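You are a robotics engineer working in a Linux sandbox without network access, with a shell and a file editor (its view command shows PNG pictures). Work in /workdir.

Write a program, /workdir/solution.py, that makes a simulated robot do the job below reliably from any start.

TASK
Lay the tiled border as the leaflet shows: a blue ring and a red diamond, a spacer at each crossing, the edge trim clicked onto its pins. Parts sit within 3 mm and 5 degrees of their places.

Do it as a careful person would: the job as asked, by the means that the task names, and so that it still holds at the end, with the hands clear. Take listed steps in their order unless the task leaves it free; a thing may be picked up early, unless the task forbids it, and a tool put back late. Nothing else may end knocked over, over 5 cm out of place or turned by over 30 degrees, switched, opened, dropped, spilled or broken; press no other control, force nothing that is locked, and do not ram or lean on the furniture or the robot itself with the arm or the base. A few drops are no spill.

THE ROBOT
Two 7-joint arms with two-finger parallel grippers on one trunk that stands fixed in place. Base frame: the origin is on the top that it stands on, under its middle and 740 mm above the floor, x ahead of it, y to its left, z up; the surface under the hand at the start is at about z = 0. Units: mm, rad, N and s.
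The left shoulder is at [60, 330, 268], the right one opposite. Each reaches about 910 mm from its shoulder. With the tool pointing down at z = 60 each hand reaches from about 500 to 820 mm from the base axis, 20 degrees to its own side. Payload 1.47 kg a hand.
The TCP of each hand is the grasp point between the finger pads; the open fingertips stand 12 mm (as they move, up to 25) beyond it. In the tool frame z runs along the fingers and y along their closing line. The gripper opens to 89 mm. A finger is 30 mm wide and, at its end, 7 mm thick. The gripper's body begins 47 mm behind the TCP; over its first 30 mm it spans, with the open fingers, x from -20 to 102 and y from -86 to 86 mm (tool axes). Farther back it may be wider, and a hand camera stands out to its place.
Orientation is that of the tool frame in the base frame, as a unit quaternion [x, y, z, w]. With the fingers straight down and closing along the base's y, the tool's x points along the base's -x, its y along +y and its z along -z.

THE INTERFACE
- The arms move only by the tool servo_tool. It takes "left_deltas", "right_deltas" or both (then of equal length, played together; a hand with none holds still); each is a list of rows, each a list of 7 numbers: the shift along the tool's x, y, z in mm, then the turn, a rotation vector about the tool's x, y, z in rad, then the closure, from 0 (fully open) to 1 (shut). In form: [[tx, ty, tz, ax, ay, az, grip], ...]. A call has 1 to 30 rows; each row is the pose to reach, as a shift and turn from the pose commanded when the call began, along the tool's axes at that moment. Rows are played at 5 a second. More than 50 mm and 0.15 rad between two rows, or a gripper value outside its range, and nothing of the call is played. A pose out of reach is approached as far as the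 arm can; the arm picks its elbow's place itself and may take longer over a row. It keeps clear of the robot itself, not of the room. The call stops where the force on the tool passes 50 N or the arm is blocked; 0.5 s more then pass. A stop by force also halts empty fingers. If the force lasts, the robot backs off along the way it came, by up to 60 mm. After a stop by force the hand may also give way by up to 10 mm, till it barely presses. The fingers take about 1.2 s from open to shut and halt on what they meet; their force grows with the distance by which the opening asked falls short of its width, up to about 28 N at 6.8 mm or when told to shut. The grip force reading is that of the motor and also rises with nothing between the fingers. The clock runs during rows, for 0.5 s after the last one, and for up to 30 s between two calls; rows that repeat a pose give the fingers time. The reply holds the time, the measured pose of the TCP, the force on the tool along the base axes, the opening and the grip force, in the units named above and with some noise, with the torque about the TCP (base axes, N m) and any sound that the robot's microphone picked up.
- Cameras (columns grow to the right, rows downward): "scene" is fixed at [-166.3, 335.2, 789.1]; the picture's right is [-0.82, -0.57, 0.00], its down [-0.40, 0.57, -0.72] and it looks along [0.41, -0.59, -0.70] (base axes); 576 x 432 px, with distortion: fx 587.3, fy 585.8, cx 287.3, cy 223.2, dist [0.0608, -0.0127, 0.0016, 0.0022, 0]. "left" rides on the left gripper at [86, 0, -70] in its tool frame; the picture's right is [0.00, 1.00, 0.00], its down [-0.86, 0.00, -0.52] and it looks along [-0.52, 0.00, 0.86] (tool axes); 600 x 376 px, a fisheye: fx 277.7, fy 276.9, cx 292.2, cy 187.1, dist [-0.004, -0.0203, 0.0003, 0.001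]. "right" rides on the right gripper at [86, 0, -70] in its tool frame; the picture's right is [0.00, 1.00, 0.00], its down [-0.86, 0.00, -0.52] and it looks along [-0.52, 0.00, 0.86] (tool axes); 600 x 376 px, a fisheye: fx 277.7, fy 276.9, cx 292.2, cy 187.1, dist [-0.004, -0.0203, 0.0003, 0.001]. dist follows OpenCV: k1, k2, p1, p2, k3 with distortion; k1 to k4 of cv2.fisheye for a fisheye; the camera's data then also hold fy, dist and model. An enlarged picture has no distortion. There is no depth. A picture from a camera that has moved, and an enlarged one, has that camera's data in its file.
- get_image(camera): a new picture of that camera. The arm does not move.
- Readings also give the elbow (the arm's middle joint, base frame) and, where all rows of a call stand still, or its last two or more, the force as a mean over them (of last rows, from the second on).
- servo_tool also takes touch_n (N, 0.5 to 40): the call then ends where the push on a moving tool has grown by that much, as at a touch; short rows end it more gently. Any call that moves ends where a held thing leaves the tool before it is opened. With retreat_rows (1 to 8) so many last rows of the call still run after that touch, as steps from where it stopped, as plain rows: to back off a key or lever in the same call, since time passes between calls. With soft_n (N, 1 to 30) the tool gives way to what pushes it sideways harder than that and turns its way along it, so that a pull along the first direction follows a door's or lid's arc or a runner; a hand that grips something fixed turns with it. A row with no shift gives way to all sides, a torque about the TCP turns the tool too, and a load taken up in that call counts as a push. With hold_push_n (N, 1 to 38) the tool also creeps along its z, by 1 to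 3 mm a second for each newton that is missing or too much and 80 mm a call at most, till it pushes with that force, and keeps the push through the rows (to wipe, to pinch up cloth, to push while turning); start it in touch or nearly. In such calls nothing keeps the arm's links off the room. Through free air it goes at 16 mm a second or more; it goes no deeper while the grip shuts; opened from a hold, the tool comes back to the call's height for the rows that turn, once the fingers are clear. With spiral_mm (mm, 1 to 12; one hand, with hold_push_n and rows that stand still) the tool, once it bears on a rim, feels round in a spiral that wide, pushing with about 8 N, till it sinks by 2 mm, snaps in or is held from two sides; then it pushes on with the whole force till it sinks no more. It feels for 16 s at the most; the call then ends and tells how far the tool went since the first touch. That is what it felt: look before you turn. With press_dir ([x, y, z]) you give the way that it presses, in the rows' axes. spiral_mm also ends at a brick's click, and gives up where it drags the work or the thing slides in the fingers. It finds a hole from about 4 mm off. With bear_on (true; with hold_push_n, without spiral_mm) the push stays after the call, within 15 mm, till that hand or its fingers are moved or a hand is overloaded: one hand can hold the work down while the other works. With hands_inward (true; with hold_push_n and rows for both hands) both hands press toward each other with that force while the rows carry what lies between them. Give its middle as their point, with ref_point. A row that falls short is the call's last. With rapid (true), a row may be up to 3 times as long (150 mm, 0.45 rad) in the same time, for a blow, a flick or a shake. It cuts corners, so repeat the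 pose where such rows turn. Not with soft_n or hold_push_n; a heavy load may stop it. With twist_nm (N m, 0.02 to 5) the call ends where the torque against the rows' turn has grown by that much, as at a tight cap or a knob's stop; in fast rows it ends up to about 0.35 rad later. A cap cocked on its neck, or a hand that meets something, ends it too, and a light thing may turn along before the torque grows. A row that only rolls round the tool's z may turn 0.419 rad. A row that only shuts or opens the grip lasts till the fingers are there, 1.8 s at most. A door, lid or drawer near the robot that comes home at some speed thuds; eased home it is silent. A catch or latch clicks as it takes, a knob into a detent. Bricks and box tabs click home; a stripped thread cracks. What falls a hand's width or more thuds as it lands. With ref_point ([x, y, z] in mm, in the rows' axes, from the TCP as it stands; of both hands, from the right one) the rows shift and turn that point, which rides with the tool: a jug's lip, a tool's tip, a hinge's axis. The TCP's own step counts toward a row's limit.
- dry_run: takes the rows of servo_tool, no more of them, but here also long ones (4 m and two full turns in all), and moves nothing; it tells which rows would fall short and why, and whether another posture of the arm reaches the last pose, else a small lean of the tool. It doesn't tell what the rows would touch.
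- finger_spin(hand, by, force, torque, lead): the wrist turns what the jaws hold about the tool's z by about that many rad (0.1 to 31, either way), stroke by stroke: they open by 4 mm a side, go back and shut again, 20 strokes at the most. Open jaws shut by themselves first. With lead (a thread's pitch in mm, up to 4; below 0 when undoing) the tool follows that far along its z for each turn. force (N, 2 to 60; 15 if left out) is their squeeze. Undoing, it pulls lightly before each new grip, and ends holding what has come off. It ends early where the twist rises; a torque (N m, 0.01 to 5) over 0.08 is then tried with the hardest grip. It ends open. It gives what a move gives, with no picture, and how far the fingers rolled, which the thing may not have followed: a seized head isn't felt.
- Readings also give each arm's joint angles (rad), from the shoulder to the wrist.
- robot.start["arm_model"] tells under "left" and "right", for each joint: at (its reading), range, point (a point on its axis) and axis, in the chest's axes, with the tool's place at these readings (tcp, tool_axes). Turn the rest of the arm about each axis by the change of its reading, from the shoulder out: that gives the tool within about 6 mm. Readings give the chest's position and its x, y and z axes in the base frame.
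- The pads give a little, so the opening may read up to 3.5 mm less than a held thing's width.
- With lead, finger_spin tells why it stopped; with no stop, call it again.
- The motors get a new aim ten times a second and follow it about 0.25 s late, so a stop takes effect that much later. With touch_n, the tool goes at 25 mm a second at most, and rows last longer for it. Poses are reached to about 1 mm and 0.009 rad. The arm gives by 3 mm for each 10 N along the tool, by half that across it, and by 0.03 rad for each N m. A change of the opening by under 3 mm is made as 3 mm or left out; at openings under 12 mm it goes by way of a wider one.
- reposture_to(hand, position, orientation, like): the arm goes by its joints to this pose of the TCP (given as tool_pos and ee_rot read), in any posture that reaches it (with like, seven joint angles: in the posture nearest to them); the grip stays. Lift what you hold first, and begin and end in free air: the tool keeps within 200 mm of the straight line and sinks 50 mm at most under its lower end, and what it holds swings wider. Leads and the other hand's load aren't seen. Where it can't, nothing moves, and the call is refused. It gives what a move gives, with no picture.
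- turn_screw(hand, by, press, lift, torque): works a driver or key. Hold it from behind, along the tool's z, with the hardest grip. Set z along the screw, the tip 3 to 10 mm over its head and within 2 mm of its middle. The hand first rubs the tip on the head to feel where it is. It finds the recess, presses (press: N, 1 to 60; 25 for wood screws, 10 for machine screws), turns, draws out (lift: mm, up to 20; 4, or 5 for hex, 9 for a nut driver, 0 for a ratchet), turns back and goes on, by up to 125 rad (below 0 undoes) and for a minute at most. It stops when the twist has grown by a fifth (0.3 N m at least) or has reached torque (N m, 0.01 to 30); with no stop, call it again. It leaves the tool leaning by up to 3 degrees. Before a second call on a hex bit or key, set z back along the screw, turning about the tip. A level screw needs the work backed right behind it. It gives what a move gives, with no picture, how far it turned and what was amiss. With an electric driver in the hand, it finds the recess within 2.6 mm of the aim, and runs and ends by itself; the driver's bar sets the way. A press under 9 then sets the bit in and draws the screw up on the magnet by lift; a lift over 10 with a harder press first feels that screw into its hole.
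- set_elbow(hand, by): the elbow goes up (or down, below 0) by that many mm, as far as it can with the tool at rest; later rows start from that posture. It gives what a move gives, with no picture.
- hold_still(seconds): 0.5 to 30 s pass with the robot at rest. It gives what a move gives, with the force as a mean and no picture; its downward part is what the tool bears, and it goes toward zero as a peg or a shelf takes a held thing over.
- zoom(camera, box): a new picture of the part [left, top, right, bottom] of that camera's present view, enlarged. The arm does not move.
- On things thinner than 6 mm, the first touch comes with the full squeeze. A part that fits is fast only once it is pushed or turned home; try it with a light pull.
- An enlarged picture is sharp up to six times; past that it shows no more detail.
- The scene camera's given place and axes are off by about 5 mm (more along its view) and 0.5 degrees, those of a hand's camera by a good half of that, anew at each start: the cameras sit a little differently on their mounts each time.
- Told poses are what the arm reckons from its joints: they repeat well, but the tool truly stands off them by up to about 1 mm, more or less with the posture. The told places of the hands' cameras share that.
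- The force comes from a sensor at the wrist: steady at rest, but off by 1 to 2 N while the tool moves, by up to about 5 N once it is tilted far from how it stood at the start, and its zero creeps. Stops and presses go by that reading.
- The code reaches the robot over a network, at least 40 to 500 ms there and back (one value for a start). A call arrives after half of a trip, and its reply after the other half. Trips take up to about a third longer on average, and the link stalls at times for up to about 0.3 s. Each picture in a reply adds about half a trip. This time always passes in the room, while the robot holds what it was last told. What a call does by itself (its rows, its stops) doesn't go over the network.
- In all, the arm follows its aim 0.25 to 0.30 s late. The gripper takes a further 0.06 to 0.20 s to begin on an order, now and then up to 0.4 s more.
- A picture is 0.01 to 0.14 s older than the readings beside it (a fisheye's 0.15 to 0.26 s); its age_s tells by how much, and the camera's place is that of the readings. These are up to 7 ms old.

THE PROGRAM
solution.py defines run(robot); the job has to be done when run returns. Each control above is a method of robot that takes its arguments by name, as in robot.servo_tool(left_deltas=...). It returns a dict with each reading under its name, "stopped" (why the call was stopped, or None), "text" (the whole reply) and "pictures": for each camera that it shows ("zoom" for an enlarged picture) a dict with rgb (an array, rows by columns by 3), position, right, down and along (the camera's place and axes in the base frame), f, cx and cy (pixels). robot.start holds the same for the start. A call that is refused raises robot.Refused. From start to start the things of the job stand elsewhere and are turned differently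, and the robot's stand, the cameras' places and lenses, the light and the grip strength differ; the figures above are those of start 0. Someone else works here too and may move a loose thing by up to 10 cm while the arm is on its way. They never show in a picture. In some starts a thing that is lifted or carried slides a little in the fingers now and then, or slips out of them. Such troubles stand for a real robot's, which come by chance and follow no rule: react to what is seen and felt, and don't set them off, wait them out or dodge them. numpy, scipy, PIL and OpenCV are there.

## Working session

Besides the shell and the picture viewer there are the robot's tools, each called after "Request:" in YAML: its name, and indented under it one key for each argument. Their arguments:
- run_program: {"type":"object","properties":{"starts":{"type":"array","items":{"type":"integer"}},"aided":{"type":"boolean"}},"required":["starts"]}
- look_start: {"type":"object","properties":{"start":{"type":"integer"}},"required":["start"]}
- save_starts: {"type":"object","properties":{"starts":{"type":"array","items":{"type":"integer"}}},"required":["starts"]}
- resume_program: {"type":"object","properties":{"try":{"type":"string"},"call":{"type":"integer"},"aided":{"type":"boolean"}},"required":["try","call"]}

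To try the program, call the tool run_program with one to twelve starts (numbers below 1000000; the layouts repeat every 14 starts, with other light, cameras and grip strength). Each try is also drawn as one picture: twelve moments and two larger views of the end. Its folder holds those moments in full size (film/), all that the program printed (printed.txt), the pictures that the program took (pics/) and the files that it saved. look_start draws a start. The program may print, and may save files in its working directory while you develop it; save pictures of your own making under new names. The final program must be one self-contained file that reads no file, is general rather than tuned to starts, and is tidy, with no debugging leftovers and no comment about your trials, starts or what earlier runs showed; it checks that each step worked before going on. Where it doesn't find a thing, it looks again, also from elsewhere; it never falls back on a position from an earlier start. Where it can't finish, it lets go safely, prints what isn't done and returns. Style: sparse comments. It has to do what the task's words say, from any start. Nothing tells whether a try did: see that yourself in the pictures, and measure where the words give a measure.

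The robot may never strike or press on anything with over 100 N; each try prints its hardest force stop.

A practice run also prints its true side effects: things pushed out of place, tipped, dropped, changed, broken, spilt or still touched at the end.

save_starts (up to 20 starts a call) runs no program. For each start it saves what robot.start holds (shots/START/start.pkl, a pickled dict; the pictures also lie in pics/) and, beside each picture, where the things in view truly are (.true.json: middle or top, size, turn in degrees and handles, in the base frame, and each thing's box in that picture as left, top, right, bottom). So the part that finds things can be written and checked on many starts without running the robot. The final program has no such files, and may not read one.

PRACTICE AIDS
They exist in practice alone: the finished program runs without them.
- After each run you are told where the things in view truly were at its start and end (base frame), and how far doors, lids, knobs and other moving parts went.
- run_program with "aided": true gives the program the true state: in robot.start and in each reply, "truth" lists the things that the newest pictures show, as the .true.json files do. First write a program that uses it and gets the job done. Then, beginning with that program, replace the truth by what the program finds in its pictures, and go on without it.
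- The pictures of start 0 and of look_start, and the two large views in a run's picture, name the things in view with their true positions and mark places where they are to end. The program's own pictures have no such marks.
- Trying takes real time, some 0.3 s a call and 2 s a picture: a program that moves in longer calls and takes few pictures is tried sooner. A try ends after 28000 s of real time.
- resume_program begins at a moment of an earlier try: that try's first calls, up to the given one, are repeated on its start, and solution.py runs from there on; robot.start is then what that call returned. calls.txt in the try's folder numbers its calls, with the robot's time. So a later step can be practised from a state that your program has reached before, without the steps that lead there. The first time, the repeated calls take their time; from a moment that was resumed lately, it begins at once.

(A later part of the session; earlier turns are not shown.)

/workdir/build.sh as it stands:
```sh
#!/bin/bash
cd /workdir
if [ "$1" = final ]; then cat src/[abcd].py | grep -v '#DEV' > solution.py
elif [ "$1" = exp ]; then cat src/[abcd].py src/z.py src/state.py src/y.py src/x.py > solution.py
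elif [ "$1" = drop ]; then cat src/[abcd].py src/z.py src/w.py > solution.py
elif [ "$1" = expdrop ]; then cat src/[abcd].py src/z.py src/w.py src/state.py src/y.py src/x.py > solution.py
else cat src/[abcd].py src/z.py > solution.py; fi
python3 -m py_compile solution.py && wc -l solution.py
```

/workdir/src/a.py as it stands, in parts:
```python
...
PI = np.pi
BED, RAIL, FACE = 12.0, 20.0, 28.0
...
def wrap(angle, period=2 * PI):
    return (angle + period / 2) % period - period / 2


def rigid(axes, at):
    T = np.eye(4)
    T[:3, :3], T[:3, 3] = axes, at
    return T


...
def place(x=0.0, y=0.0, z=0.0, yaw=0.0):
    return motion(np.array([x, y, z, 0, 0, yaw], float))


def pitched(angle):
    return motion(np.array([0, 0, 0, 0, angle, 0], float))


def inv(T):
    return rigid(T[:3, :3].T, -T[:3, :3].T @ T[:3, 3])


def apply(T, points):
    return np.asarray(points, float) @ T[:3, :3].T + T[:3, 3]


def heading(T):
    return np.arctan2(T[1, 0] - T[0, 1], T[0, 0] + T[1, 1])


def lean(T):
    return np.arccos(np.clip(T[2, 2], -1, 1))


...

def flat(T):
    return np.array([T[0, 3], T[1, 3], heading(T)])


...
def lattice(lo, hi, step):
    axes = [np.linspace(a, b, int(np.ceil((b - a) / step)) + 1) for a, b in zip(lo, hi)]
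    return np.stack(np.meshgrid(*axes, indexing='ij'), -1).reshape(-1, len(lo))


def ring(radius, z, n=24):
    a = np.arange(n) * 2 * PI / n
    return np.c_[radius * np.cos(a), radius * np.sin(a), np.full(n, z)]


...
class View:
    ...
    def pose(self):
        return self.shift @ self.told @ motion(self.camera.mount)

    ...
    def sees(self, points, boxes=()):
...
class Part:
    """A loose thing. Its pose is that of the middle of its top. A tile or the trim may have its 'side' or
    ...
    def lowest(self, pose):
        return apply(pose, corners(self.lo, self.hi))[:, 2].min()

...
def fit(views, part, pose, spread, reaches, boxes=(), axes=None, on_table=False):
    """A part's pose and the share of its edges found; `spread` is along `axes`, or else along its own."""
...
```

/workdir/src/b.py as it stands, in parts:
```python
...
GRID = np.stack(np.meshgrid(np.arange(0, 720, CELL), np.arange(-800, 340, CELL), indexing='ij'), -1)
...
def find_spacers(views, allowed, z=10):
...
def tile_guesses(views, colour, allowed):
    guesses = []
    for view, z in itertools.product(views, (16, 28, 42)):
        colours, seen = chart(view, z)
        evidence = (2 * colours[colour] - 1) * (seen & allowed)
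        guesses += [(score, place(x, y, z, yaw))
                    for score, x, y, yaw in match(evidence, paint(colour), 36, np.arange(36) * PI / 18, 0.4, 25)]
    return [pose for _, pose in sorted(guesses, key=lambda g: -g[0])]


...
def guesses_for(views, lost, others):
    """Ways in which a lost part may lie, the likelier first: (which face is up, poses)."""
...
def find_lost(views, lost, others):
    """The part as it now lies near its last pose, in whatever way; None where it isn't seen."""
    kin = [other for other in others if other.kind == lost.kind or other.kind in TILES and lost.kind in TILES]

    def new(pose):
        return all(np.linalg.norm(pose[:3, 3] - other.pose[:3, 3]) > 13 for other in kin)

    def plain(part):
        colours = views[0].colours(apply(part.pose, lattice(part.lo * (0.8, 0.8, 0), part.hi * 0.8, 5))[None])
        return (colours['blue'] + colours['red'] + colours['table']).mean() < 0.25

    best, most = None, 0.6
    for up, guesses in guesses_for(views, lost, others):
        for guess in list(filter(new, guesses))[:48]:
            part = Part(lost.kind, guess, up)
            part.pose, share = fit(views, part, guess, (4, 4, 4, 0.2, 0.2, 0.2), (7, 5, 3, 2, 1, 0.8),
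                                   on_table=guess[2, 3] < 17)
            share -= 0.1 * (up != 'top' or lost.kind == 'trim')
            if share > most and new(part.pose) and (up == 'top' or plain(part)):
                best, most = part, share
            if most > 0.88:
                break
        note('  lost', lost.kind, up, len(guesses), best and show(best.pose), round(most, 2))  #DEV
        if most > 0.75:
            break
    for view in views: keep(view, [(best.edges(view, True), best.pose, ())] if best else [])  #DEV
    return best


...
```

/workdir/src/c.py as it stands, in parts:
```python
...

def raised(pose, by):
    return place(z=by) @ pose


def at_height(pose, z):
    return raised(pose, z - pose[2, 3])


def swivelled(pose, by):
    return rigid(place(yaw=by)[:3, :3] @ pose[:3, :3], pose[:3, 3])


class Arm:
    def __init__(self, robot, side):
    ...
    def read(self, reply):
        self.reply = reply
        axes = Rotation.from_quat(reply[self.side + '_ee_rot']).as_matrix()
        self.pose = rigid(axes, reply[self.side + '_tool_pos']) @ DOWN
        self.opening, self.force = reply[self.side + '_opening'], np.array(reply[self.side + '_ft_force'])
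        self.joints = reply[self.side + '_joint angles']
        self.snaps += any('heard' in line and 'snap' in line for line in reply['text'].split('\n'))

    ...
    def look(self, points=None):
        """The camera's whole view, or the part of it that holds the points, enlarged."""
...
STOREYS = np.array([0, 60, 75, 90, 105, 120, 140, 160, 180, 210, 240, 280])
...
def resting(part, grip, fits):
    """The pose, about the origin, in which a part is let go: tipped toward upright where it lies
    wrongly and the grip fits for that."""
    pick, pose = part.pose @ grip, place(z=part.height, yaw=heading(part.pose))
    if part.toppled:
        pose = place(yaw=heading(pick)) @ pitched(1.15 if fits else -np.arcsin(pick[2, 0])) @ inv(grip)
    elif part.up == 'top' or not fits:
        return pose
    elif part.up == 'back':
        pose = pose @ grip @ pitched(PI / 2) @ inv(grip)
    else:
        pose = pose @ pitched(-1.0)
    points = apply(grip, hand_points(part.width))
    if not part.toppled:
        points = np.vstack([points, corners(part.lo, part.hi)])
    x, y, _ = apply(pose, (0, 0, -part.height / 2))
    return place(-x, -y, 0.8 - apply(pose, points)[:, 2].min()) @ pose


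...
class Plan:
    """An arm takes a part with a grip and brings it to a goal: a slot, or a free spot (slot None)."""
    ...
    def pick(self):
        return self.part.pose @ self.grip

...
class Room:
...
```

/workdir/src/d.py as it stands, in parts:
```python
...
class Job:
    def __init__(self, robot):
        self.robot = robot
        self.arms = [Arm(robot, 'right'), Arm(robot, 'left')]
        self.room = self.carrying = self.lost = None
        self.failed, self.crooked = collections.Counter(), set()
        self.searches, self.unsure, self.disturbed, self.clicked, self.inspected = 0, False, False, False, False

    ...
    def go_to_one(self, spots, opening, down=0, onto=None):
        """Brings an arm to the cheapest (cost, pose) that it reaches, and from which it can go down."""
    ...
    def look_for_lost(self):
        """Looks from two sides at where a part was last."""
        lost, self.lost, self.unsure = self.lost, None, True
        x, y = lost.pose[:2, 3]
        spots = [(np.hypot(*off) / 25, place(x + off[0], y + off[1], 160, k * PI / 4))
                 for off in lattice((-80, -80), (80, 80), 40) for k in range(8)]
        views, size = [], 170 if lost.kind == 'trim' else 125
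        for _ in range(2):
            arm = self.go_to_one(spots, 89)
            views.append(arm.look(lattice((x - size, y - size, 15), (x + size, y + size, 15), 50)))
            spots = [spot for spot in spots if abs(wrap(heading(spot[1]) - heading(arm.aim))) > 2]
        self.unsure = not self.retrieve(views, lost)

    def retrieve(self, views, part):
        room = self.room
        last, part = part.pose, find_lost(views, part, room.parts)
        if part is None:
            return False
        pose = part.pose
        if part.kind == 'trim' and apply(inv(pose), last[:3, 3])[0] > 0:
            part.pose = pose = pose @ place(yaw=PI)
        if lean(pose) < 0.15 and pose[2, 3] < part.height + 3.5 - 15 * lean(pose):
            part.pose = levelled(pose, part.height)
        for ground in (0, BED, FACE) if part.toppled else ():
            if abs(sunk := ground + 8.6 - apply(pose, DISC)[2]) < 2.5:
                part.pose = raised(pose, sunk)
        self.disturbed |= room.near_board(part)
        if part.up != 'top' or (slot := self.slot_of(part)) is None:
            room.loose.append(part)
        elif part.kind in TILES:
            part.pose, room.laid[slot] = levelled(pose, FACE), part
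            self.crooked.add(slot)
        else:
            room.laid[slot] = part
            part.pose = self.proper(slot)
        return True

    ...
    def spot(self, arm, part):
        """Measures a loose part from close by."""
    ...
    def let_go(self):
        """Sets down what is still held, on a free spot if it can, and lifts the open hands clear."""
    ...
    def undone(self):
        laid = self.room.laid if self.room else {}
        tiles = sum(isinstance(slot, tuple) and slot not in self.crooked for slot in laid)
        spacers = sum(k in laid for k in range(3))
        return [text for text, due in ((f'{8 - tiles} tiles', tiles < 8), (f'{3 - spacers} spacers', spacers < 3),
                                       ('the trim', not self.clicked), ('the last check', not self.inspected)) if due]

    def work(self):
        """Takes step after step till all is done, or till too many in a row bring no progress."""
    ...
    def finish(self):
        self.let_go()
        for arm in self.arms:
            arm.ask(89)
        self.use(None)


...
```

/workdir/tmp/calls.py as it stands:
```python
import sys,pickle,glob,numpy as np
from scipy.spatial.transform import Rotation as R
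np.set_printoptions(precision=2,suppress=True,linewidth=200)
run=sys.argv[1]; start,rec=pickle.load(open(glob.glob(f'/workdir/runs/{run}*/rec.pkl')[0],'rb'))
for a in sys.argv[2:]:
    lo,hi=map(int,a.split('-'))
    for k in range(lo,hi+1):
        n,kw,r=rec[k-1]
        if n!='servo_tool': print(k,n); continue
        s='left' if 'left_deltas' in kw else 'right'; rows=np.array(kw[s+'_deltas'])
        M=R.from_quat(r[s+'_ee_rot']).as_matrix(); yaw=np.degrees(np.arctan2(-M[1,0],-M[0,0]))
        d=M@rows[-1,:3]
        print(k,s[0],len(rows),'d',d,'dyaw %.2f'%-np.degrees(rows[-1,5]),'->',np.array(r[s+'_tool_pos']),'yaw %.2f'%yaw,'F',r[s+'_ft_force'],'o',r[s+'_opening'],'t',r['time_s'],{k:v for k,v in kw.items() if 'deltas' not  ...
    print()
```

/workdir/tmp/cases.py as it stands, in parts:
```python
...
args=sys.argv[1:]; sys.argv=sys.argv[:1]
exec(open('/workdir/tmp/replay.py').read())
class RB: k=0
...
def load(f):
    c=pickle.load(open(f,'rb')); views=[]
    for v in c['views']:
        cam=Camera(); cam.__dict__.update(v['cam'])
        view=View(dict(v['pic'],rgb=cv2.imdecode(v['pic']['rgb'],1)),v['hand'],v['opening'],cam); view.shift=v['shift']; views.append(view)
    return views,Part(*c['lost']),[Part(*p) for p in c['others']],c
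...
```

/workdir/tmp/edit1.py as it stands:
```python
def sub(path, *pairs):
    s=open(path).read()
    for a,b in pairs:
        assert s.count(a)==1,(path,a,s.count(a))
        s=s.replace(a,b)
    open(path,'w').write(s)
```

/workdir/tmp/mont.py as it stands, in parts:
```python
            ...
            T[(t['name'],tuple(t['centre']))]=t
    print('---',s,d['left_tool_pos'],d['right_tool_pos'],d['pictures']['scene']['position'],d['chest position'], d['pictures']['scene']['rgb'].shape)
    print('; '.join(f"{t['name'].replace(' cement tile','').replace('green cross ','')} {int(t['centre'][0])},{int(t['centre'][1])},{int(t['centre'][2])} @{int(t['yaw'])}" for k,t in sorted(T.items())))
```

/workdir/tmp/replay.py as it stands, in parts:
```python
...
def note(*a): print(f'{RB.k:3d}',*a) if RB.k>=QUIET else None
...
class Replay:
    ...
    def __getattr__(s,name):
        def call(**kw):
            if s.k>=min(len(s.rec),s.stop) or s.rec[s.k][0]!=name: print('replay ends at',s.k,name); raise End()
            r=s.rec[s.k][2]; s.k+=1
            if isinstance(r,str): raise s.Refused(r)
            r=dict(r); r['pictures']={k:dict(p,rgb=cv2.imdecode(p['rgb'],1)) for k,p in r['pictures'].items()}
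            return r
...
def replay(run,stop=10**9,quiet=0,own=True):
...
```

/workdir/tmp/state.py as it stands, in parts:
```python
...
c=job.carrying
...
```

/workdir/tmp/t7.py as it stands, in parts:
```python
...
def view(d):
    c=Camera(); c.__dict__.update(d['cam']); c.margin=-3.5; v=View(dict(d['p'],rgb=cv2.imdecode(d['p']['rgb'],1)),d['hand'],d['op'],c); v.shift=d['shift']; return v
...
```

View /workdir/tmp/g1.png

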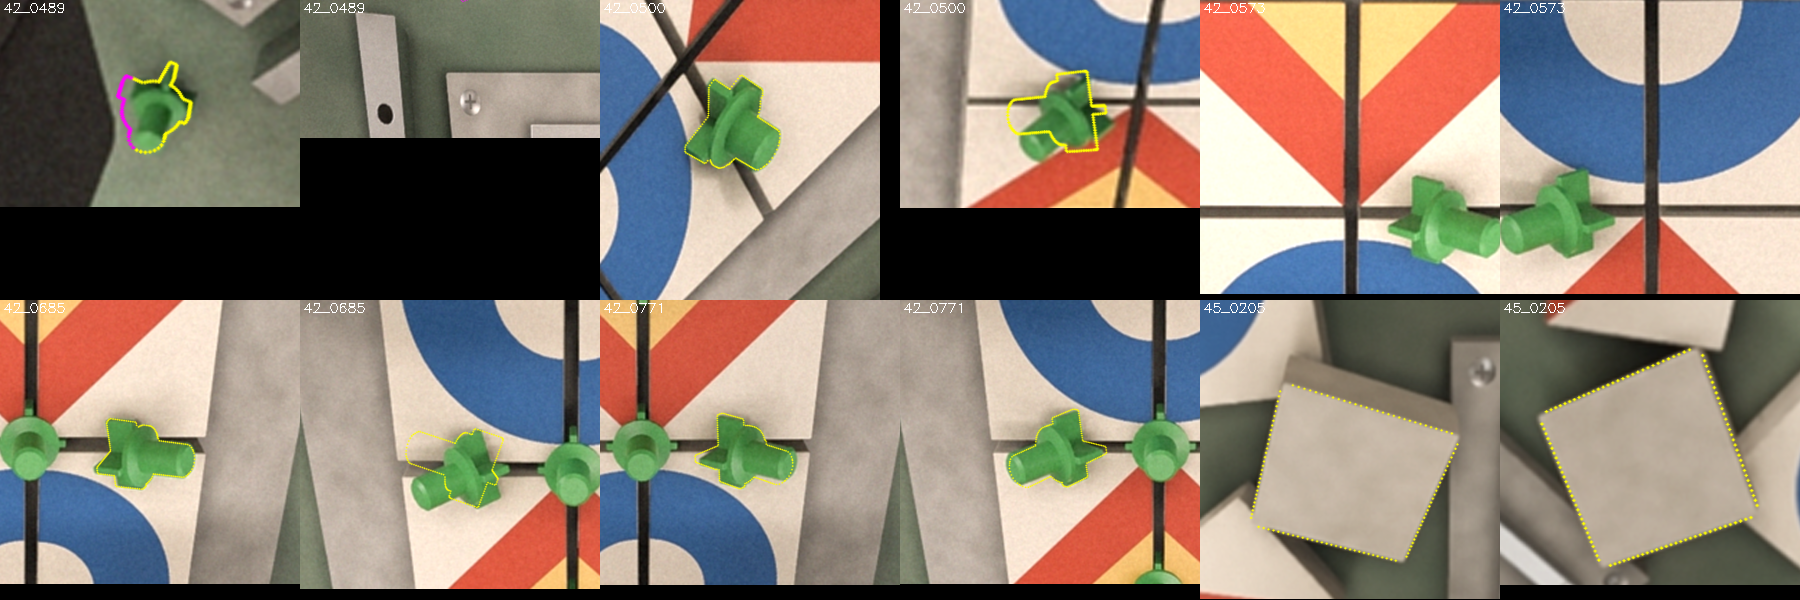

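```bash
cd /workdir; python3 - <<'EOF'
exec(open('/workdir/tmp/edit1.py').read())
sub('src/b.py',
('''    guesses = []
    for z in (0, BED, FACE):
        for spacer in find_spacers(views, allowed, z + 10):
            guesses += [spacer.pose @ place(yaw=k * PI / 8) for k in range(4)]
            guesses += [spacer.pose @ place(z=-20.5, yaw=k * PI / 6) @ place(13) @ pitched(1.85) @ place(yaw=PI / 4)
                        for k in range(12)]
    return guesses
''','''    """Standing, lying and leaning poses at each green blob."""
    blobs = [raised(spacer.pose, -15.5) for z in (0, BED, FACE) for spacer in find_spacers(views, allowed, z + 10)]
    stances = [(0, 0, k * PI / 8) for k in range(4)] + [(k * PI / 6, 1.85, PI / 4) for k in range(12)]
    stances += [(k * PI / 4, tilt, roll) for tilt in (0.7, 1.3, 2.6) for roll in (0, PI / 4) for k in range(8)]
    return [blob @ place(yaw=yaw) @ pitched(tilt) @ place(z=14.5, yaw=roll) for yaw, tilt, roll in stances for blob in blobs]
'''),
('''    best, most = None, 0.6
    for up, guesses in guesses_for(views, lost, others):
        for guess in list(filter(new, guesses))[:48]:
            part = Part(lost.kind, guess, up)
            part.pose, share = fit(views, part, guess, (4, 4, 4, 0.2, 0.2, 0.2), (7, 5, 3, 2, 1, 0.8),
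                                   on_table=guess[2, 3] < 17)
            share -= 0.1 * (up != 'top' or lost.kind == 'trim')
            if share > most and new(part.pose) and (up == 'top' or plain(part)):
                best, most = part, share
''','''    best, most = None, 0.6
    spread = (4, 4, 4, 0.1, 0.03, 0.05) if lost.kind == 'trim' else (4, 4, 4, 0.2, 0.2, 0.2)
    for up, guesses in guesses_for(views, lost, others):
        for guess in list(filter(new, guesses))[:200 if lost.kind == 'spacer' else 40]:
            part = Part(lost.kind, guess, up)
            part.pose, share = fit(views, part, guess, spread, (7, 5, 3, 2, 1, 0.8), on_table=guess[2, 3] < 17)
            if up != 'top' or lost.kind == 'trim':
                share -= 0.08 + 0.015 * min(6, *abs(part.lowest(part.pose) - np.array([0, BED, FACE])))
            seen = all(view.sees(apply(part.pose, ring(20, 0, 8))).any() for view in views)
            if share > most and seen and new(part.pose) and (up == 'top' or plain(part)):
                best, most = part, share
'''))
sub('src/c.py',
('''pitched(1.15 if fits else -np.arcsin(pick[2, 0])) @ inv(grip)''','''pitched(min(1.15, fits * lean(part.pose) - np.arcsin(pick[2, 0]))) @ inv(grip)'''),
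('''def raised(pose, by):
    return place(z=by) @ pose


def at_height(pose, z):
    return raised(pose, z - pose[2, 3])


def swivelled(pose, by):
    return rigid(place(yaw=by)[:3, :3] @ pose[:3, :3], pose[:3, 3])


''',''))
sub('src/a.py',('''def flat(T):''','''def raised(T, by):
    return place(z=by) @ T


def at_height(T, z):
    return raised(T, z - T[2, 3])


def swivelled(T, by):
    return rigid(place(yaw=by)[:3, :3] @ T[:3, :3], T[:3, 3])


def flat(T):'''))
sub('src/d.py',
('''        for ground in (0, BED, FACE) if part.toppled else ():''','''        for ground in (0, BED, FACE) if lean(pose) > 1.6 else ():'''),
('''        """Looks from two sides at where a part was last."""
        lost, self.lost, self.unsure = self.lost, None, True
        x, y = lost.pose[:2, 3]
        spots = [(np.hypot(*off) / 25, place(x + off[0], y + off[1], 160, k * PI / 4))
                 for off in lattice((-80, -80), (80, 80), 40) for k in range(8)]
        views, size = [], 170 if lost.kind == 'trim' else 125
        for _ in range(2):
            arm = self.go_to_one(spots, 89)
            views.append(arm.look(lattice((x - size, y - size, 15), (x + size, y + size, 15), 50)))
            spots = [spot for spot in spots if abs(wrap(heading(spot[1]) - heading(arm.aim))) > 2]
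        self.unsure = not self.retrieve(views, lost)
''','''        """Looks from two sides at where a part was last; then from two others, and more widely."""
        lost, self.lost, self.unsure = self.lost, None, True
        (x, y), taken = lost.pose[:2, 3], []
        spots = [(np.hypot(*off) / 25, k * PI / 4, off) for off in lattice((-80, -80), (80, 80), 40) for k in range(8)]
        for size, z in ((170 if lost.kind == 'trim' else 125, 160), (200, 190)):
            views = []
            for gap in (0.5, 2):
                arm = self.go_to_one([(cost + 3 * any(abs(wrap(yaw - other)) < 0.9 for other in taken),
                                       place(*off + (x, y), z, yaw))
                                      for cost, yaw, off in spots if not taken or abs(wrap(yaw - taken[-1])) > gap], 89)
                views.append(arm.look(lattice((x - size, y - size, 15), (x + size, y + size, 15), 50)))
                taken.append(heading(arm.aim))
            if self.retrieve(views, lost):
                self.unsure = False
                return
'''))
EOF
./build.sh; (python3 tmp/cases.py start42 start44 start46 start37 > tmp/o1.txt 2>&1 & python3 tmp/cases.py start43 start45_02 start47 start39 start33 > tmp/o2.txt 2>&1; wait); cat tmp/o1.txt tmp/o2.txt
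```

```text
1890 solution.py
start42_0500 spacer old [269.07 -237.77 26.48 y-94.90 l107.9] new ('top', '[271.33 -228.97 45.55 y179.14 l46.0]') 6.2s
start42_0544 trim old None new ('side', '[135.12 -115.31 13.48 y-1.85 l1.2]') 9.7s
start42_0573 spacer old None new ('top', '[271.09 -229.08 45.89 y-178.53 l45.9]') 7.1s
start42_0612 spacer old [306.62 -283.30 45.24 y-1.24 l4.5] new ('top', '[270.56 -228.43 45.90 y175.27 l45.3]') 11.7s
start42_0685 spacer old [257.68 -222.86 25.14 y-159.25 l105.5] new ('top', '[261.93 -230.81 44.77 y-166.06 l50.0]') 6.3s
start42_0715 spacer old None new ('top', '[261.90 -230.61 45.26 y-165.84 l50.1]') 6.2s
start42_0771 spacer old [265.39 -229.70 47.43 y4.90 l39.7] new ('top', '[263.47 -229.91 45.79 y-175.20 l46.5]') 5.9s
start42_0873 trim old None new ('side', '[135.11 -115.30 13.23 y-1.84 l1.1]') 9.1s
start42_0919 trim old None new ('side', '[135.00 -115.82 13.93 y-1.75 l0.2]') 9.3s
start42_0965 trim old None new ('side', '[135.01 -115.56 13.68 y-1.77 l0.2]') 10.9s
start42_1009 trim old None new ('side', '[135.02 -115.62 13.55 y-1.76 l0.1]') 9.2s
start42_1056 trim old None new ('side', '[134.75 -115.43 13.55 y-1.90 l1.2]') 9.9s
start43_0784 trim old None new ('side', '[227.15 -231.77 25.89 y0.12 l1.0]') 11.5s
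start43_0813 trim old None new ('side', '[227.06 -232.01 25.64 y0.02 l0.8]') 7.0s
start43_0845 trim old None new ('side', '[227.25 -230.93 26.05 y0.29 l0.8]') 9.5s
start43_0876 trim old [237.28 -231.87 26.25 y0.01 l53.6] new ('side', '[227.27 -232.59 26.03 y0.17 l0.4]') 8.6s
start43_0907 trim old None new ('side', '[227.16 -232.50 26.00 y-0.06 l0.7]') 8.9s
start45_0205 blue old None new ('back', '[342.83 -70.03 25.96 y70.10 l18.1]') 1.9s
start45_0234 blue old None new None 4.3s
start47_0692 trim old [242.99 -230.39 15.86 y1.45 l0.2] new ('side', '[228.26 -231.89 26.08 y-0.95 l1.1]') 10.8s
start47_0752 trim old None new ('side', '[228.33 -230.56 26.19 y-0.85 l0.6]') 8.1s
start47_0784 trim old None new ('side', '[228.65 -232.36 26.49 y-1.10 l0.7]') 8.1s
start47_0815 trim old None new ('side', '[228.37 -230.51 26.24 y-0.77 l0.8]') 8.5s
start47_0845 trim old None new ('side', '[228.59 -232.11 26.48 y-1.11 l0.7]') 8.2s
start47_0876 trim old [239.79 -204.97 57.95 y-0.66 l2.6] new ('side', '[228.43 -230.48 26.54 y-0.77 l0.8]') 7.6s
```

```bash
cd /workdir; python3 - <<'EOF'
exec(open('/workdir/tmp/edit1.py').read())
sub('src/b.py',
('''all(view.sees(apply(part.pose, ring(20, 0, 8))).any() for view in views)''','''all(view.sees(apply(part.pose, lattice(part.lo, part.hi, 12))).mean() > 0.4 for view in views)'''))
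EOF
cat > tmp/state.py <<'EOF'
# usage: state.py RUN K [RUN K ...]: dumps the job's states after K calls, for resume experiments (build.sh exp)
import sys
args=sys.argv[1:]; sys.argv=sys.argv[:1]
exec(open('/workdir/tmp/replay.py').read())
import zlib,base64
os.makedirs('/workdir/tmp/states',exist_ok=True)
STATES={}
for name,K in zip(args[::2],args[1::2]):
    f=f'/workdir/tmp/states/{name}_{K}.pkl'
    if not os.path.exists(f):
        job=replay(name,int(K),10**9)
        room=job.room
        heights=np.zeros(GRID.shape[:2],np.float32)
        for z,d in zip(STOREYS,room.distance): heights[d==0]=z+1
        P=lambda p:p and (p.kind,p.pose,getattr(p,'up','top'))
        c=job.carrying
        st=dict(board=room.board,heights=heights,bare=room.bare,loose=[P(p) for p in room.loose],laid={k:P(p) for k,p in room.laid.items()},
          arms={a.side:dict(cam=dict(a.camera.__dict__),closure=a.closure,shift=a.shift,parked=a.parked,aim=a.aim) for a in job.arms},
          carrying=c and (c.arm.side,P(c.part),c.grip,c.goal,c.slot),lost=P(job.lost),
          flags={k:getattr(job,k) for k in ('crooked','disturbed','clicked','searches')})
        st['start']={k:v for k,v in RB.start.items() if k!='pictures'}
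        st['start']['pictures']={s:{k:v for k,v in p.items() if k!='rgb'} for s,p in RB.start['pictures'].items()}
        for n,kw,r in RB.rec[:RB.k]:
            if isinstance(r,dict) and 'left_tool_pos' in r: st['start'].update({k:v for k,v in r.items() if k!='pictures'})
        pickle.dump(st,open(f,'wb'))
    st=pickle.load(open(f,'rb')); STATES[f]=st
    print(name,K,'t',st['start']['time_s'],'laid',len(st['laid']),'loose',[p[0] for p in st['loose']],'carrying',st['carrying'] and st['carrying'][1][0],'lost',st['lost'] and st['lost'][0])
open('/workdir/src/state.py','w').write('_STATE = %r\n'%base64.b64encode(zlib.compress(pickle.dumps(list(STATES.values())))))
EOF
cat > src/y.py <<'EOF'


# ---- restoring a state for experiments
def restore(robot):
    import zlib, base64
    st = min(pickle.loads(zlib.decompress(base64.b64decode(_STATE))), key=lambda s: abs(s['start']['time_s'] - robot.start['time_s']))
    note('resumed at', st['start']['time_s'], robot.start['time_s'])
    robot.start = st['start']
    job = Job(robot)
    job.room = Room(st['board'], st['heights'], st['bare'])
    job.room.loose = [Part(*p) for p in st['loose']]
    job.room.laid = {k: Part(*p) for k, p in st['laid'].items()}
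    job.lost = st['lost'] and Part(*st['lost'])
    job.__dict__.update(st['flags'])
    for arm in job.arms:
        a = st['arms'][arm.side]
        arm.camera.__dict__.update(a['cam'])
        arm.closure, arm.shift, arm.parked, arm.aim = a['closure'], a['shift'], a['parked'], a['aim']
    if st['carrying']:
        side, part, grip, goal, slot = st['carrying']
        job.carrying = Plan([a for a in job.arms if a.side == side][0], Part(*part), grip, goal, slot)
    return job
def _run(robot):
    experiment(restore(robot))
EOF
cat > src/x.py <<'EOF'


def experiment(job):
    laid, step = len(job.room.laid), job.next_step
    job.next_step = lambda: step() if len(job.room.laid) <= laid + 1 or 'trim' in job.room.laid else None
    job.let_go()
    job.work()
    job.finish()
    print(job.undone())
EOF
python3 tmp/cases.py 42_0489 42_0612 43_0784 47_0692 42_0544; (python3 tmp/state.py 020_start42 535 020_start44 435 > tmp/o1.txt 2>&1 & python3 tmp/state.py 020_start43 775 020_start45 191 > tmp/o2.txt 2>&1; wait);  python3 tmp/state.py 020_start42 535 020_start44 435 020_start43 775 020_start45 191; ./build.sh exp
```

```text
start42_0489 spacer old [232.90 -83.63 53.93 y12.98 l19.6] new ('top', '[271.19 -229.16 45.61 y-178.38 l45.5]') 6.9s
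start42_0544 trim old None new ('side', '[135.12 -115.31 13.48 y-1.85 l1.2]') 7.9s
start42_0612 spacer old [306.62 -283.30 45.24 y-1.24 l4.5] new ('top', '[270.56 -228.43 45.90 y175.27 l45.3]') 9.5s
start43_0784 trim old None new ('side', '[227.15 -231.77 25.89 y0.12 l1.0]') 10.2s
start47_0692 trim old [242.99 -230.39 15.86 y1.45 l0.2] new ('side', '[228.26 -231.89 26.08 y-0.95 l1.1]') 8.7s
020_start42 535 t 734.0 laid 8 loose ['spacer', 'spacer', 'spacer'] carrying trim lost None
020_start44 435 t 564.0 laid 8 loose ['spacer', 'spacer', 'trim'] carrying spacer lost None
020_start43 775 t 1027.3 laid 11 loose [] carrying trim lost None
020_start45 191 t 264.0 laid 1 loose ['red', 'spacer', 'spacer', 'spacer', 'trim', 'red', 'blue', 'blue', 'red', 'blue'] carrying blue lost None
1924 solution.py
```

Request:
resume_program:
  try: "020_start43"
  call: 775

```text
start 43: the program ran to its end; ended at 1437 s after 222 calls; force stops 0; side effects: none; picture: runs/021_start43/film.png
truly, at the start (base frame, mm): blue cement tile middle [373.0, -44.0, 8.0], turned 1.0 degrees; blue cement tile middle [370.0, -543.0, 8.0], turned -89.0 degrees; blue cement tile middle [288.0, 73.0, 8.0], turned 82.0 degrees; blue cement tile middle [219.0, -443.0, 8.0], turned -177.0 degrees; red cement tile middle [373.0, -466.0, 8.0], turned 86.0 degrees; red cement tile middle [266.0, -6.0, 8.0], turned 176.0 degrees; red cement tile middle [294.0, -430.0, 8.0], turned 1.0 degrees; red cement tile middle [385.0, 53.0, 8.0], turned -94.0 degrees; green cross spacer middle [202.0, -70.0, 13.0], turned -54.0 degrees; green cross spacer middle [107.0, -22.0, 13.0], turned -75.0 degrees; green cross spacer middle [143.0, 91.0, 13.0], turned -64.0 degrees; front edge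 trim middle [196.0, -228.0, 8.0], turned -90.0 degrees; leaflet middle [533.0, -273.0, 133.0], turned -91.0 degrees; red handwheel middle [360.0, 230.0, 11.0], turned -90.0 degrees; chrome cover dome middle [275.0, 190.0, 12.0], turned -90.0 degrees
truly, at the end (base frame, mm): blue cement tile middle [332.0, -150.0, 20.0], turned -180.0 degrees; blue cement tile middle [278.0, -150.0, 20.0], turned -90.0 degrees; blue cement tile middle [332.0, -203.0, 20.0], turned 90.0 degrees; blue cement tile middle [279.0, -203.0, 20.0], turned 0.0 degrees; red cement tile middle [279.0, -310.0, 20.0], turned 0.0 degrees; red cement tile middle [332.0, -310.0, 20.0], turned 90.0 degrees; red cement tile middle [332.0, -257.0, 20.0], turned 180.0 degrees; red cement tile middle [279.0, -257.0, 20.0], turned -90.0 degrees; green cross spacer middle [306.0, -284.0, 32.0], turned -90.0 degrees; green cross spacer middle [306.0, -177.0, 32.0], turned -90.0 degrees; green cross spacer middle [306.0, -230.0, 32.0], turned -90.0 degrees; front edge trim middle [181.0, -237.0, 7.0], turned -90.0 degrees; red handwheel middle [360.0, 230.0, 11.0], turned -90.0 degrees; chrome cover dome middle [275.0, 190.0, 12.0], turned -90.0 degrees; blue index button middle [270.0, 275.0, 7.0], turned -90.0 degrees; brass bonnet middle [190.0, 205.0, 29.0], turned -90.0 degrees
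Setback: a part is out of reach
Setback: the fingers met something
Setback: a part had to be drawn clear
Setback: a part is out of reach
Setback: the fingers met something
Setback: a part had to be drawn clear
Setback: a part is out of reach
['the trim', 'the last check']
```

Request:
resume_program:
  try: "020_start45"
  call: 191

```text
start 45: the program ran to its end; ended at 558 s after 186 calls; force stops 0; side effects: none; picture: runs/022_start45/film.png
truly, at the start (base frame, mm): blue cement tile middle [390.0, -40.0, 8.0], turned 3.0 degrees; blue cement tile middle [305.0, -509.0, 8.0], turned -86.0 degrees; blue cement tile middle [314.0, 79.0, 8.0], turned 104.0 degrees; blue cement tile middle [219.0, -467.0, 8.0], turned -179.0 degrees; red cement tile middle [379.0, -453.0, 8.0], turned 73.0 degrees; red cement tile middle [283.0, -1.0, 8.0], turned 176.0 degrees; red cement tile middle [292.0, -410.0, 8.0], turned -7.0 degrees; red cement tile middle [447.0, 53.0, 8.0], turned -59.0 degrees; green cross spacer middle [227.0, -61.0, 13.0], turned -90.0 degrees; green cross spacer middle [159.0, 33.0, 13.0], turned -106.0 degrees; green cross spacer middle [75.0, -66.0, 13.0], turned -75.0 degrees; front edge trim middle [169.0, -177.0, 8.0], turned -86.0 degrees; leaflet middle [531.0, -225.0, 133.0], turned -90.0 degrees; chrome cover dome middle [275.0, 190.0, 12.0], turned -90.0 degrees; red handwheel middle [360.0, 230.0, 11.0], turned -90.0 degrees; brass bonnet middle [190.0, 205.0, 29.0], turned -90.0 degrees
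truly, at the end (base frame, mm): blue cement tile middle [332.0, -150.0, 20.0], turned -180.0 degrees; blue cement tile middle [308.0, -508.0, 8.0], turned -84.0 degrees; blue cement tile middle [330.0, 56.0, 8.0], turned 160.0 degrees; blue cement tile middle [221.0, -465.0, 8.0], turned 177.0 degrees; red cement tile middle [332.0, -310.0, 20.0], turned 90.0 degrees; red cement tile middle [332.0, -257.0, 20.0], turned -180.0 degrees; red cement tile middle [299.0, -398.0, 8.0], turned 6.0 degrees; red cement tile middle [447.0, 53.0, 8.0], turned -59.0 degrees; green cross spacer middle [227.0, -61.0, 13.0], turned -90.0 degrees; green cross spacer middle [159.0, 33.0, 13.0], turned -106.0 degrees; green cross spacer middle [75.0, -66.0, 13.0], turned -75.0 degrees; front edge trim middle [169.0, -177.0, 8.0], turned -86.0 degrees; red handwheel middle [360.0, 230.0, 11.0], turned -90.0 degrees; chrome cover dome middle [275.0, 190.0, 12.0], turned -90.0 degrees; blue index button middle [270.0, 275.0, 7.0], turned -90.0 degrees; brass bonnet middle [190.0, 205.0, 29.0], turned -90.0 degrees
Setback: the fingers met something
Setback: the fingers met something
Setback: the fingers met something
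['5 tiles', '3 spacers', 'the trim', 'the last check']
```

```bash
cd /workdir; for r in 021 022; do echo == $r; grep -vE "study|inspect|slits|held|tile \(|elbow" runs/${r}_*/log.txt | sed -E 's/(\.[0-9])[0-9]/\1/g; s/ +/ /g' | cut -c1-200 | awk '!/ dry /{print; n=0} / dry /{if(n++<2)print}' | head -60; done
```

```text
== 021
 0 resumed at 1027.3 1027.3
 9 lost trim top 14 None 0.6
 9 lost trim side 40 [226.9 -231.9 25.0 y-0.0 l1.7] 0.8
 9 TROUBLE a part is out of reach 
 28 stock 
 38 lost trim top 10 None 0.6
 38 lost trim side 40 [227.1 -232.3 25.8 y-0.1 l0.9] 0.8
 40 plan right trim [227.1 -232.3 25.8 y179.8 l0.9] pick [227.3 -227.4 40.5 y-90.0 l11.1] -> None [180.0 -235.2 14.0 y179.8 l0.0]
 43 spot trim [226.6 -232.5 25.7 y-179.9 l0.8] 0.9 moved 0.5
 46 TROUBLE the fingers met something 
 53 lost trim top 16 None 0.6
 53 lost trim side 1 [226.5 -231.7 24.8 y-179.9 l2.3] 0.8
 55 drag trim [226.5 -231.7 24.8 y-179.9 l2.3] [-24. 0. 0.]
 57 TROUBLE a part had to be drawn clear 
 66 lost trim top 16 None 0.6
 66 lost trim side 1 [225.8 -231.7 25.3 y179.8 l2.9] 0.9
 66 TROUBLE a part is out of reach 
 87 stock 
 97 lost trim top 7 None 0.6
 97 lost trim side 40 [225.6 -232.0 25.4 y-0.1 l0.9] 0.8
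 99 plan right trim [225.6 -232.0 25.4 y179.8 l0.9] pick [225.9 -202.1 40.3 y-90.1 l11.2] -> None [180.0 -235.2 14.0 y179.8 l0.0]
102 spot trim [225.3 -231.4 25.3 y179.8 l0.8] 0.9 moved 0.7
105 TROUBLE the fingers met something 
112 lost trim top 13 None 0.6
112 lost trim side 1 [225.8 -231.7 25.6 y179.9 l1.8] 0.9
114 drag trim [225.8 -231.7 25.6 y-0.0 l1.8] [-24. 0. 0.]
116 TROUBLE a part had to be drawn clear 
124 lost trim top 16 None 0.6
124 lost trim side 1 [224.0 -232.0 25.2 y-0.2 l2.6] 0.8
124 TROUBLE a part is out of reach 
145 stock 
155 lost trim top 10 None 0.6
155 lost trim side 40 [224.0 -232.2 25.6 y-0.3 l0.8] 0.9
160 plan left trim [224.0 -232.2 25.6 y179.6 l0.8] pick [224.2 -227.3 40.3 y89.7 l11.1] -> None [180.0 -235.2 14.0 y179.6 l0.0]
163 spot trim [223.3 -231.3 26.5 y179.9 l1.0] 0.9 moved 1.1
167 grip 16.0 27.9
175 plan left trim [180.0 -235.2 14.0 y179.6 l0.0] pick [180.1 -205.2 28.6 y89.6 l11.5] -> None [180.0 -235.2 14.0 y179.6 l0.0]
178 spot trim [182.2 -235.6 14.6 y-179.5 l0.8] 1.0 moved 2.2
182 grip 16.0 28.2
190 plan left trim [180.0 -235.2 14.0 y179.6 l0.0] pick [180.0 -226.6 29.8 y89.6 l20.1] -> None [180.0 -235.2 14.0 y179.6 l0.0]
193 spot trim [181.1 -235.2 14.2 y-179.7 l1.4] 1.0 moved 1.2
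197 grip 16.0 28.3
205 plan left trim [180.0 -235.2 14.0 y179.6 l0.0] pick [180.2 -201.6 29.8 y89.6 l20.1] -> None [180.0 -235.2 14.0 y179.6 l0.0]
208 spot trim [181.6 -236.2 14.2 y-179.7 l1.1] 1.0 moved 1.9
212 grip 16.0 27.8
221 cut left [319.7 253.1 325.1 y90.3 l0.7] aim [320.0 250.0 330.0 y90.0 l0.0] [0.3, 0.0, 0.1] 
== 022
 0 resumed at 264.0 264.0
 7 untwist right [-2.7, 1.1, 2.23, 2.33, -0.72, 1.71, 1.35] [-1.04, -0.57, 0.06, 2.49, 0.05, 1.3, 0.51] [219.5 -599.9 279.8 y89.9 l0.1] 
 13 lost blue top 18 None 0.6
 13 lost blue back 40 [342.4 -70.9 25.7 y70.1 l17.6] 0.8
 15 plan right blue [342.4 -70.9 25.7 y70.1 l17.6] pick [337.5 -73.0 38.7 y-112.6 l20.8] -> None [277.4 62.9 25.8 y-158.0 l90.0]
 18 spot blue [342.6 -70.3 24.6 y70.2 l17.5] 1.0 moved 0.6
 21 TROUBLE the fingers met something 
 32 lost blue top 17 None 0.6
 32 lost blue back 1 [342.7 -70.0 26.3 y70.4 l18.5] 0.8
 34 plan right blue [342.7 -70.0 26.3 y70.4 l18.5] pick [338.3 -70.1 40.1 y-113.5 l24.7] -> None [327.3 52.4 25.8 y70.4 l90.0]
 38 spot blue [342.1 -71.0 23.7 y70.1 l17.5] 1.0 moved 1.1
 43 untwist right [-2.73, 1.19, 2.28, 2.37, -0.74, 1.77, 1.36] [-1.04, -0.59, 0.04, 2.49, 0.07, 1.3, 0.55] [219.3 -599.8 279.7 y90.0 l0.0] 
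 45 plan right blue [342.1 -71.0 23.7 y70.1 l17.5] pick [337.3 -73.4 36.7 y-112.5 l19.9] -> None [277.4 62.9 25.8 y-158.0 l90.0]
 50 spot blue [342.7 -70.0 24.6 y70.0 l17.7] 1.0 moved 1.1
 53 TROUBLE the fingers met something 
 61 lost blue top 17 None 0.6
 61 lost blue back 1 [342.8 -70.6 24.4 y70.1 l17.8] 0.8
 66 plan right blue [342.8 -70.6 24.4 y70.1 l17.8] pick [338.5 -70.5 38.2 y-113.6 l25.1] -> None [327.2 52.4 25.8 y70.1 l90.0]
 71 spot blue [342.9 -70.3 24.7 y70.0 l17.9] 1.0 moved 0.4
 74 TROUBLE the fingers met something 
 81 lost blue top 16 None 0.6
 81 lost blue back 1 [343.2 -70.7 24.9 y70.1 l17.9] 0.8
 83 cut right [222.9 -598.8 283.4 y90.3 l0.4] aim [220.0 -600.0 280.0 y90.0 l0.0] [0.1, -0.1, -0.4] 
 86 plan left blue [343.2 -70.7 24.9 y70.1 l17.9] pick [338.9 -70.5 38.7 y-113.7 l25.3] -> None [327.2 52.4 25.8 y70.1 l90.0]
 90 spot blue [342.7 -69.5 24.9 y69.8 l17.2] 1.0 moved 1.3
 94 grip 49.9 27.2
106 untwist left [-1.01, 1.56, 2.5, 2.24, -0.87, 2.21, -0.06] [0.3, -0.79, -0.09, 2.34, -0.04, 1.47, -1.27] [319.7 250.0 329.6 y89.9 l0.1] 
113 lost blue top 15 None 0.6
113 lost blue side 1 [330.0 62.6 50.3 y69.9 l0.5] 0.9
115 plan left blue [330.0 62.6 50.0 y69.9 l0.0] pick [330.0 62.6 59.1 y-110.0 l0.0] -> None [322.8 40.2 34.5 y69.9 l57.3]
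118 spot blue [330.1 62.1 49.9 y69.9 l0.5] 0.7 moved 0.5
122 grip 49.9 26.7
140 lost blue top 32 [329.1 56.7 16.4 y159.9 l0.7] 1.0
142 plan left blue [388.8 -36.9 16.0 y6.1 l0.0] pick [388.8 -36.9 33.1 y6.1 l0.0] -> (0, 3) [331.3 -150.3 28.0 y-179.7 l0.0]
145 spot blue [389.5 -36.8 16.0 y5.4 l0.0] 1.0 moved 0.8
149 grip 49.9 27.2
155 down 20.5 of 20.5
163 plan left red [300.0 -28.5 16.0 y126.0 l0.0] pick [300.0 -28.5 33.1 y36.0 l0.0] -> (0, 1) [331.7 -256.8 28.0 y-179.7 l0.0]
167 spot red [300.0 -26.9 16.0 y126.2 l0.0] 0.9 moved 1.6
171 grip 49.9 27.4
176 down 20.5 of 19.9
```

```bash
cd /workdir; python3 tmp/calls.py 021 44-46 55-58 103-105 164-167; python3 tmp/calls.py 022 19-21 51-53 72-74 92-94
```

```text
44 dry_run
45 r 5 d [ -1.19  -0.08 -46.1 ] dyaw 0.12 -> [ 227.5 -228.    64.7] yaw -89.76 F [-0.6, -0.2, 0.6] o 28.8 t 1120.8 {} 
46 r 7 d [ -0.1   0.1 -24. ] dyaw 0.00 -> [ 229.2 -226.7   45.1] yaw -89.98 F [-0.8, -0.3, 1.4] o 28.8 t 1122.9 {'touch_n': 5} S

55 r 6 d [-49.06   9.22 -67.67] dyaw 0.00 -> [ 230.8 -236.4   84.3] yaw 135.08 F [-0.7, -0.4, 0.4] o 0.0 t 1142.2 {} 
56 r 15 d [ -0.11  -0.1  -42.  ] dyaw 0.00 -> [ 230.5 -236.1   53.2] yaw 135.06 F [-0.6, -0.7, 1.5] o 0.0 t 1145.2 {'touch_n': 3} S
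57 r 11 d [-24.    -0.05  -0.64] dyaw 0.00 -> [ 226.2 -236.    54.3] yaw 135.06 F [-1.7, -1.0, 5.2] o 0.0 t 1147.4 {'touch_n': 8} S
58 r 3 d [0. 0. 0.] dyaw -0.00 -> [ 225.8 -236.1   54. ] yaw 135.06 F [-0.6, -0.4, 0.3] o 8.0 t 1149.5 {} 

103 dry_run
104 r 5 d [ -1.09   0.38 -46.19] dyaw 0.04 -> [ 226.6 -202.7   63. ] yaw -89.99 F [-0.4, -0.1, 0.5] o 28.2 t 1237.8 {} 
105 r 7 d [ -0.37  -0.1  -24.  ] dyaw 0.00 -> [ 227.3 -201.8   45.6] yaw -89.99 F [-0.6, -0.3, 1.5] o 28.2 t 1239.7 {'touch_n': 5} S

164 dry_run
165 l 5 d [ -1.18   1.   -45.12] dyaw 0.27 -> [ 225.2 -227.3   65.5] yaw 89.90 F [0.3, 0.0, 0.3] o 28.5 t 1360.8 {} 
166 l 7 d [ -0.26  -0.04 -24.  ] dyaw 0.00 -> [ 224.9 -226.5   42.4] yaw 89.90 F [-0.2, 0.1, 0.5] o 28.5 t 1362.8 {'touch_n': 5} 
167 l 3 d [0. 0. 0.] dyaw -0.00 -> [ 225.  -226.4   42.5] yaw 89.90 F [0.3, 0.0, 1.1] o 16.0 t 1364.4 {} 

19 dry_run
20 r 5 d [ 12.48  -3.35 -45.29] dyaw 0.08 -> [331.4 -70.8  61.8] yaw -113.91 F [0.3, 0.2, -0.1] o 58.1 t 296.4 {} 
21 r 7 d [  6.03  -2.28 -23.12] dyaw -0.00 -> [337.1 -71.8  41.3] yaw -113.89 F [-0.1, -0.2, 0.8] o 58.1 t 298.5 {'touch_n': 5} S

51 dry_run
52 r 5 d [ 12.04  -3.44 -43.41] dyaw -0.14 -> [331.8 -70.2  60. ] yaw -114.20 F [-0.2, -0.2, -0.1] o 58.1 t 348.8 {} 
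53 r 7 d [  6.01  -2.3  -23.12] dyaw -0.00 -> [337.8 -71.7  40.7] yaw -114.09 F [0.0, 0.3, -0.1] o 58.1 t 350.9 {'touch_n': 5} S

72 dry_run
73 r 5 d [ 12.11  -4.11 -43.92] dyaw -0.09 -> [332.1 -68.   61.7] yaw -116.17 F [-0.1, -0.1, -0.3] o 58.1 t 378.7 {} 
74 r 7 d [  6.08  -2.43 -23.09] dyaw -0.00 -> [337.6 -69.6  41.6] yaw -116.05 F [-0.2, -0.4, 0.8] o 58.1 t 380.8 {'touch_n': 5} S

92 l 5 d [ 11.46  -3.12 -44.21] dyaw -0.01 -> [333.  -67.3  61.3] yaw -116.52 F [-0.3, 0.1, 0.1] o 58.1 t 406.0 {} 
93 l 7 d [  5.81  -2.2  -23.18] dyaw -0.00 -> [338.6 -69.3  40.7] yaw -116.37 F [-0.8, 0.3, 1.2] o 58.1 t 408.2 {'touch_n': 5} S
94 l 3 d [0. 0. 0.] dyaw -0.00 -> [338.4 -69.   40.8] yaw -116.37 F [-0.3, -0.1, 0.2] o 49.9 t 410.1 {} 
```

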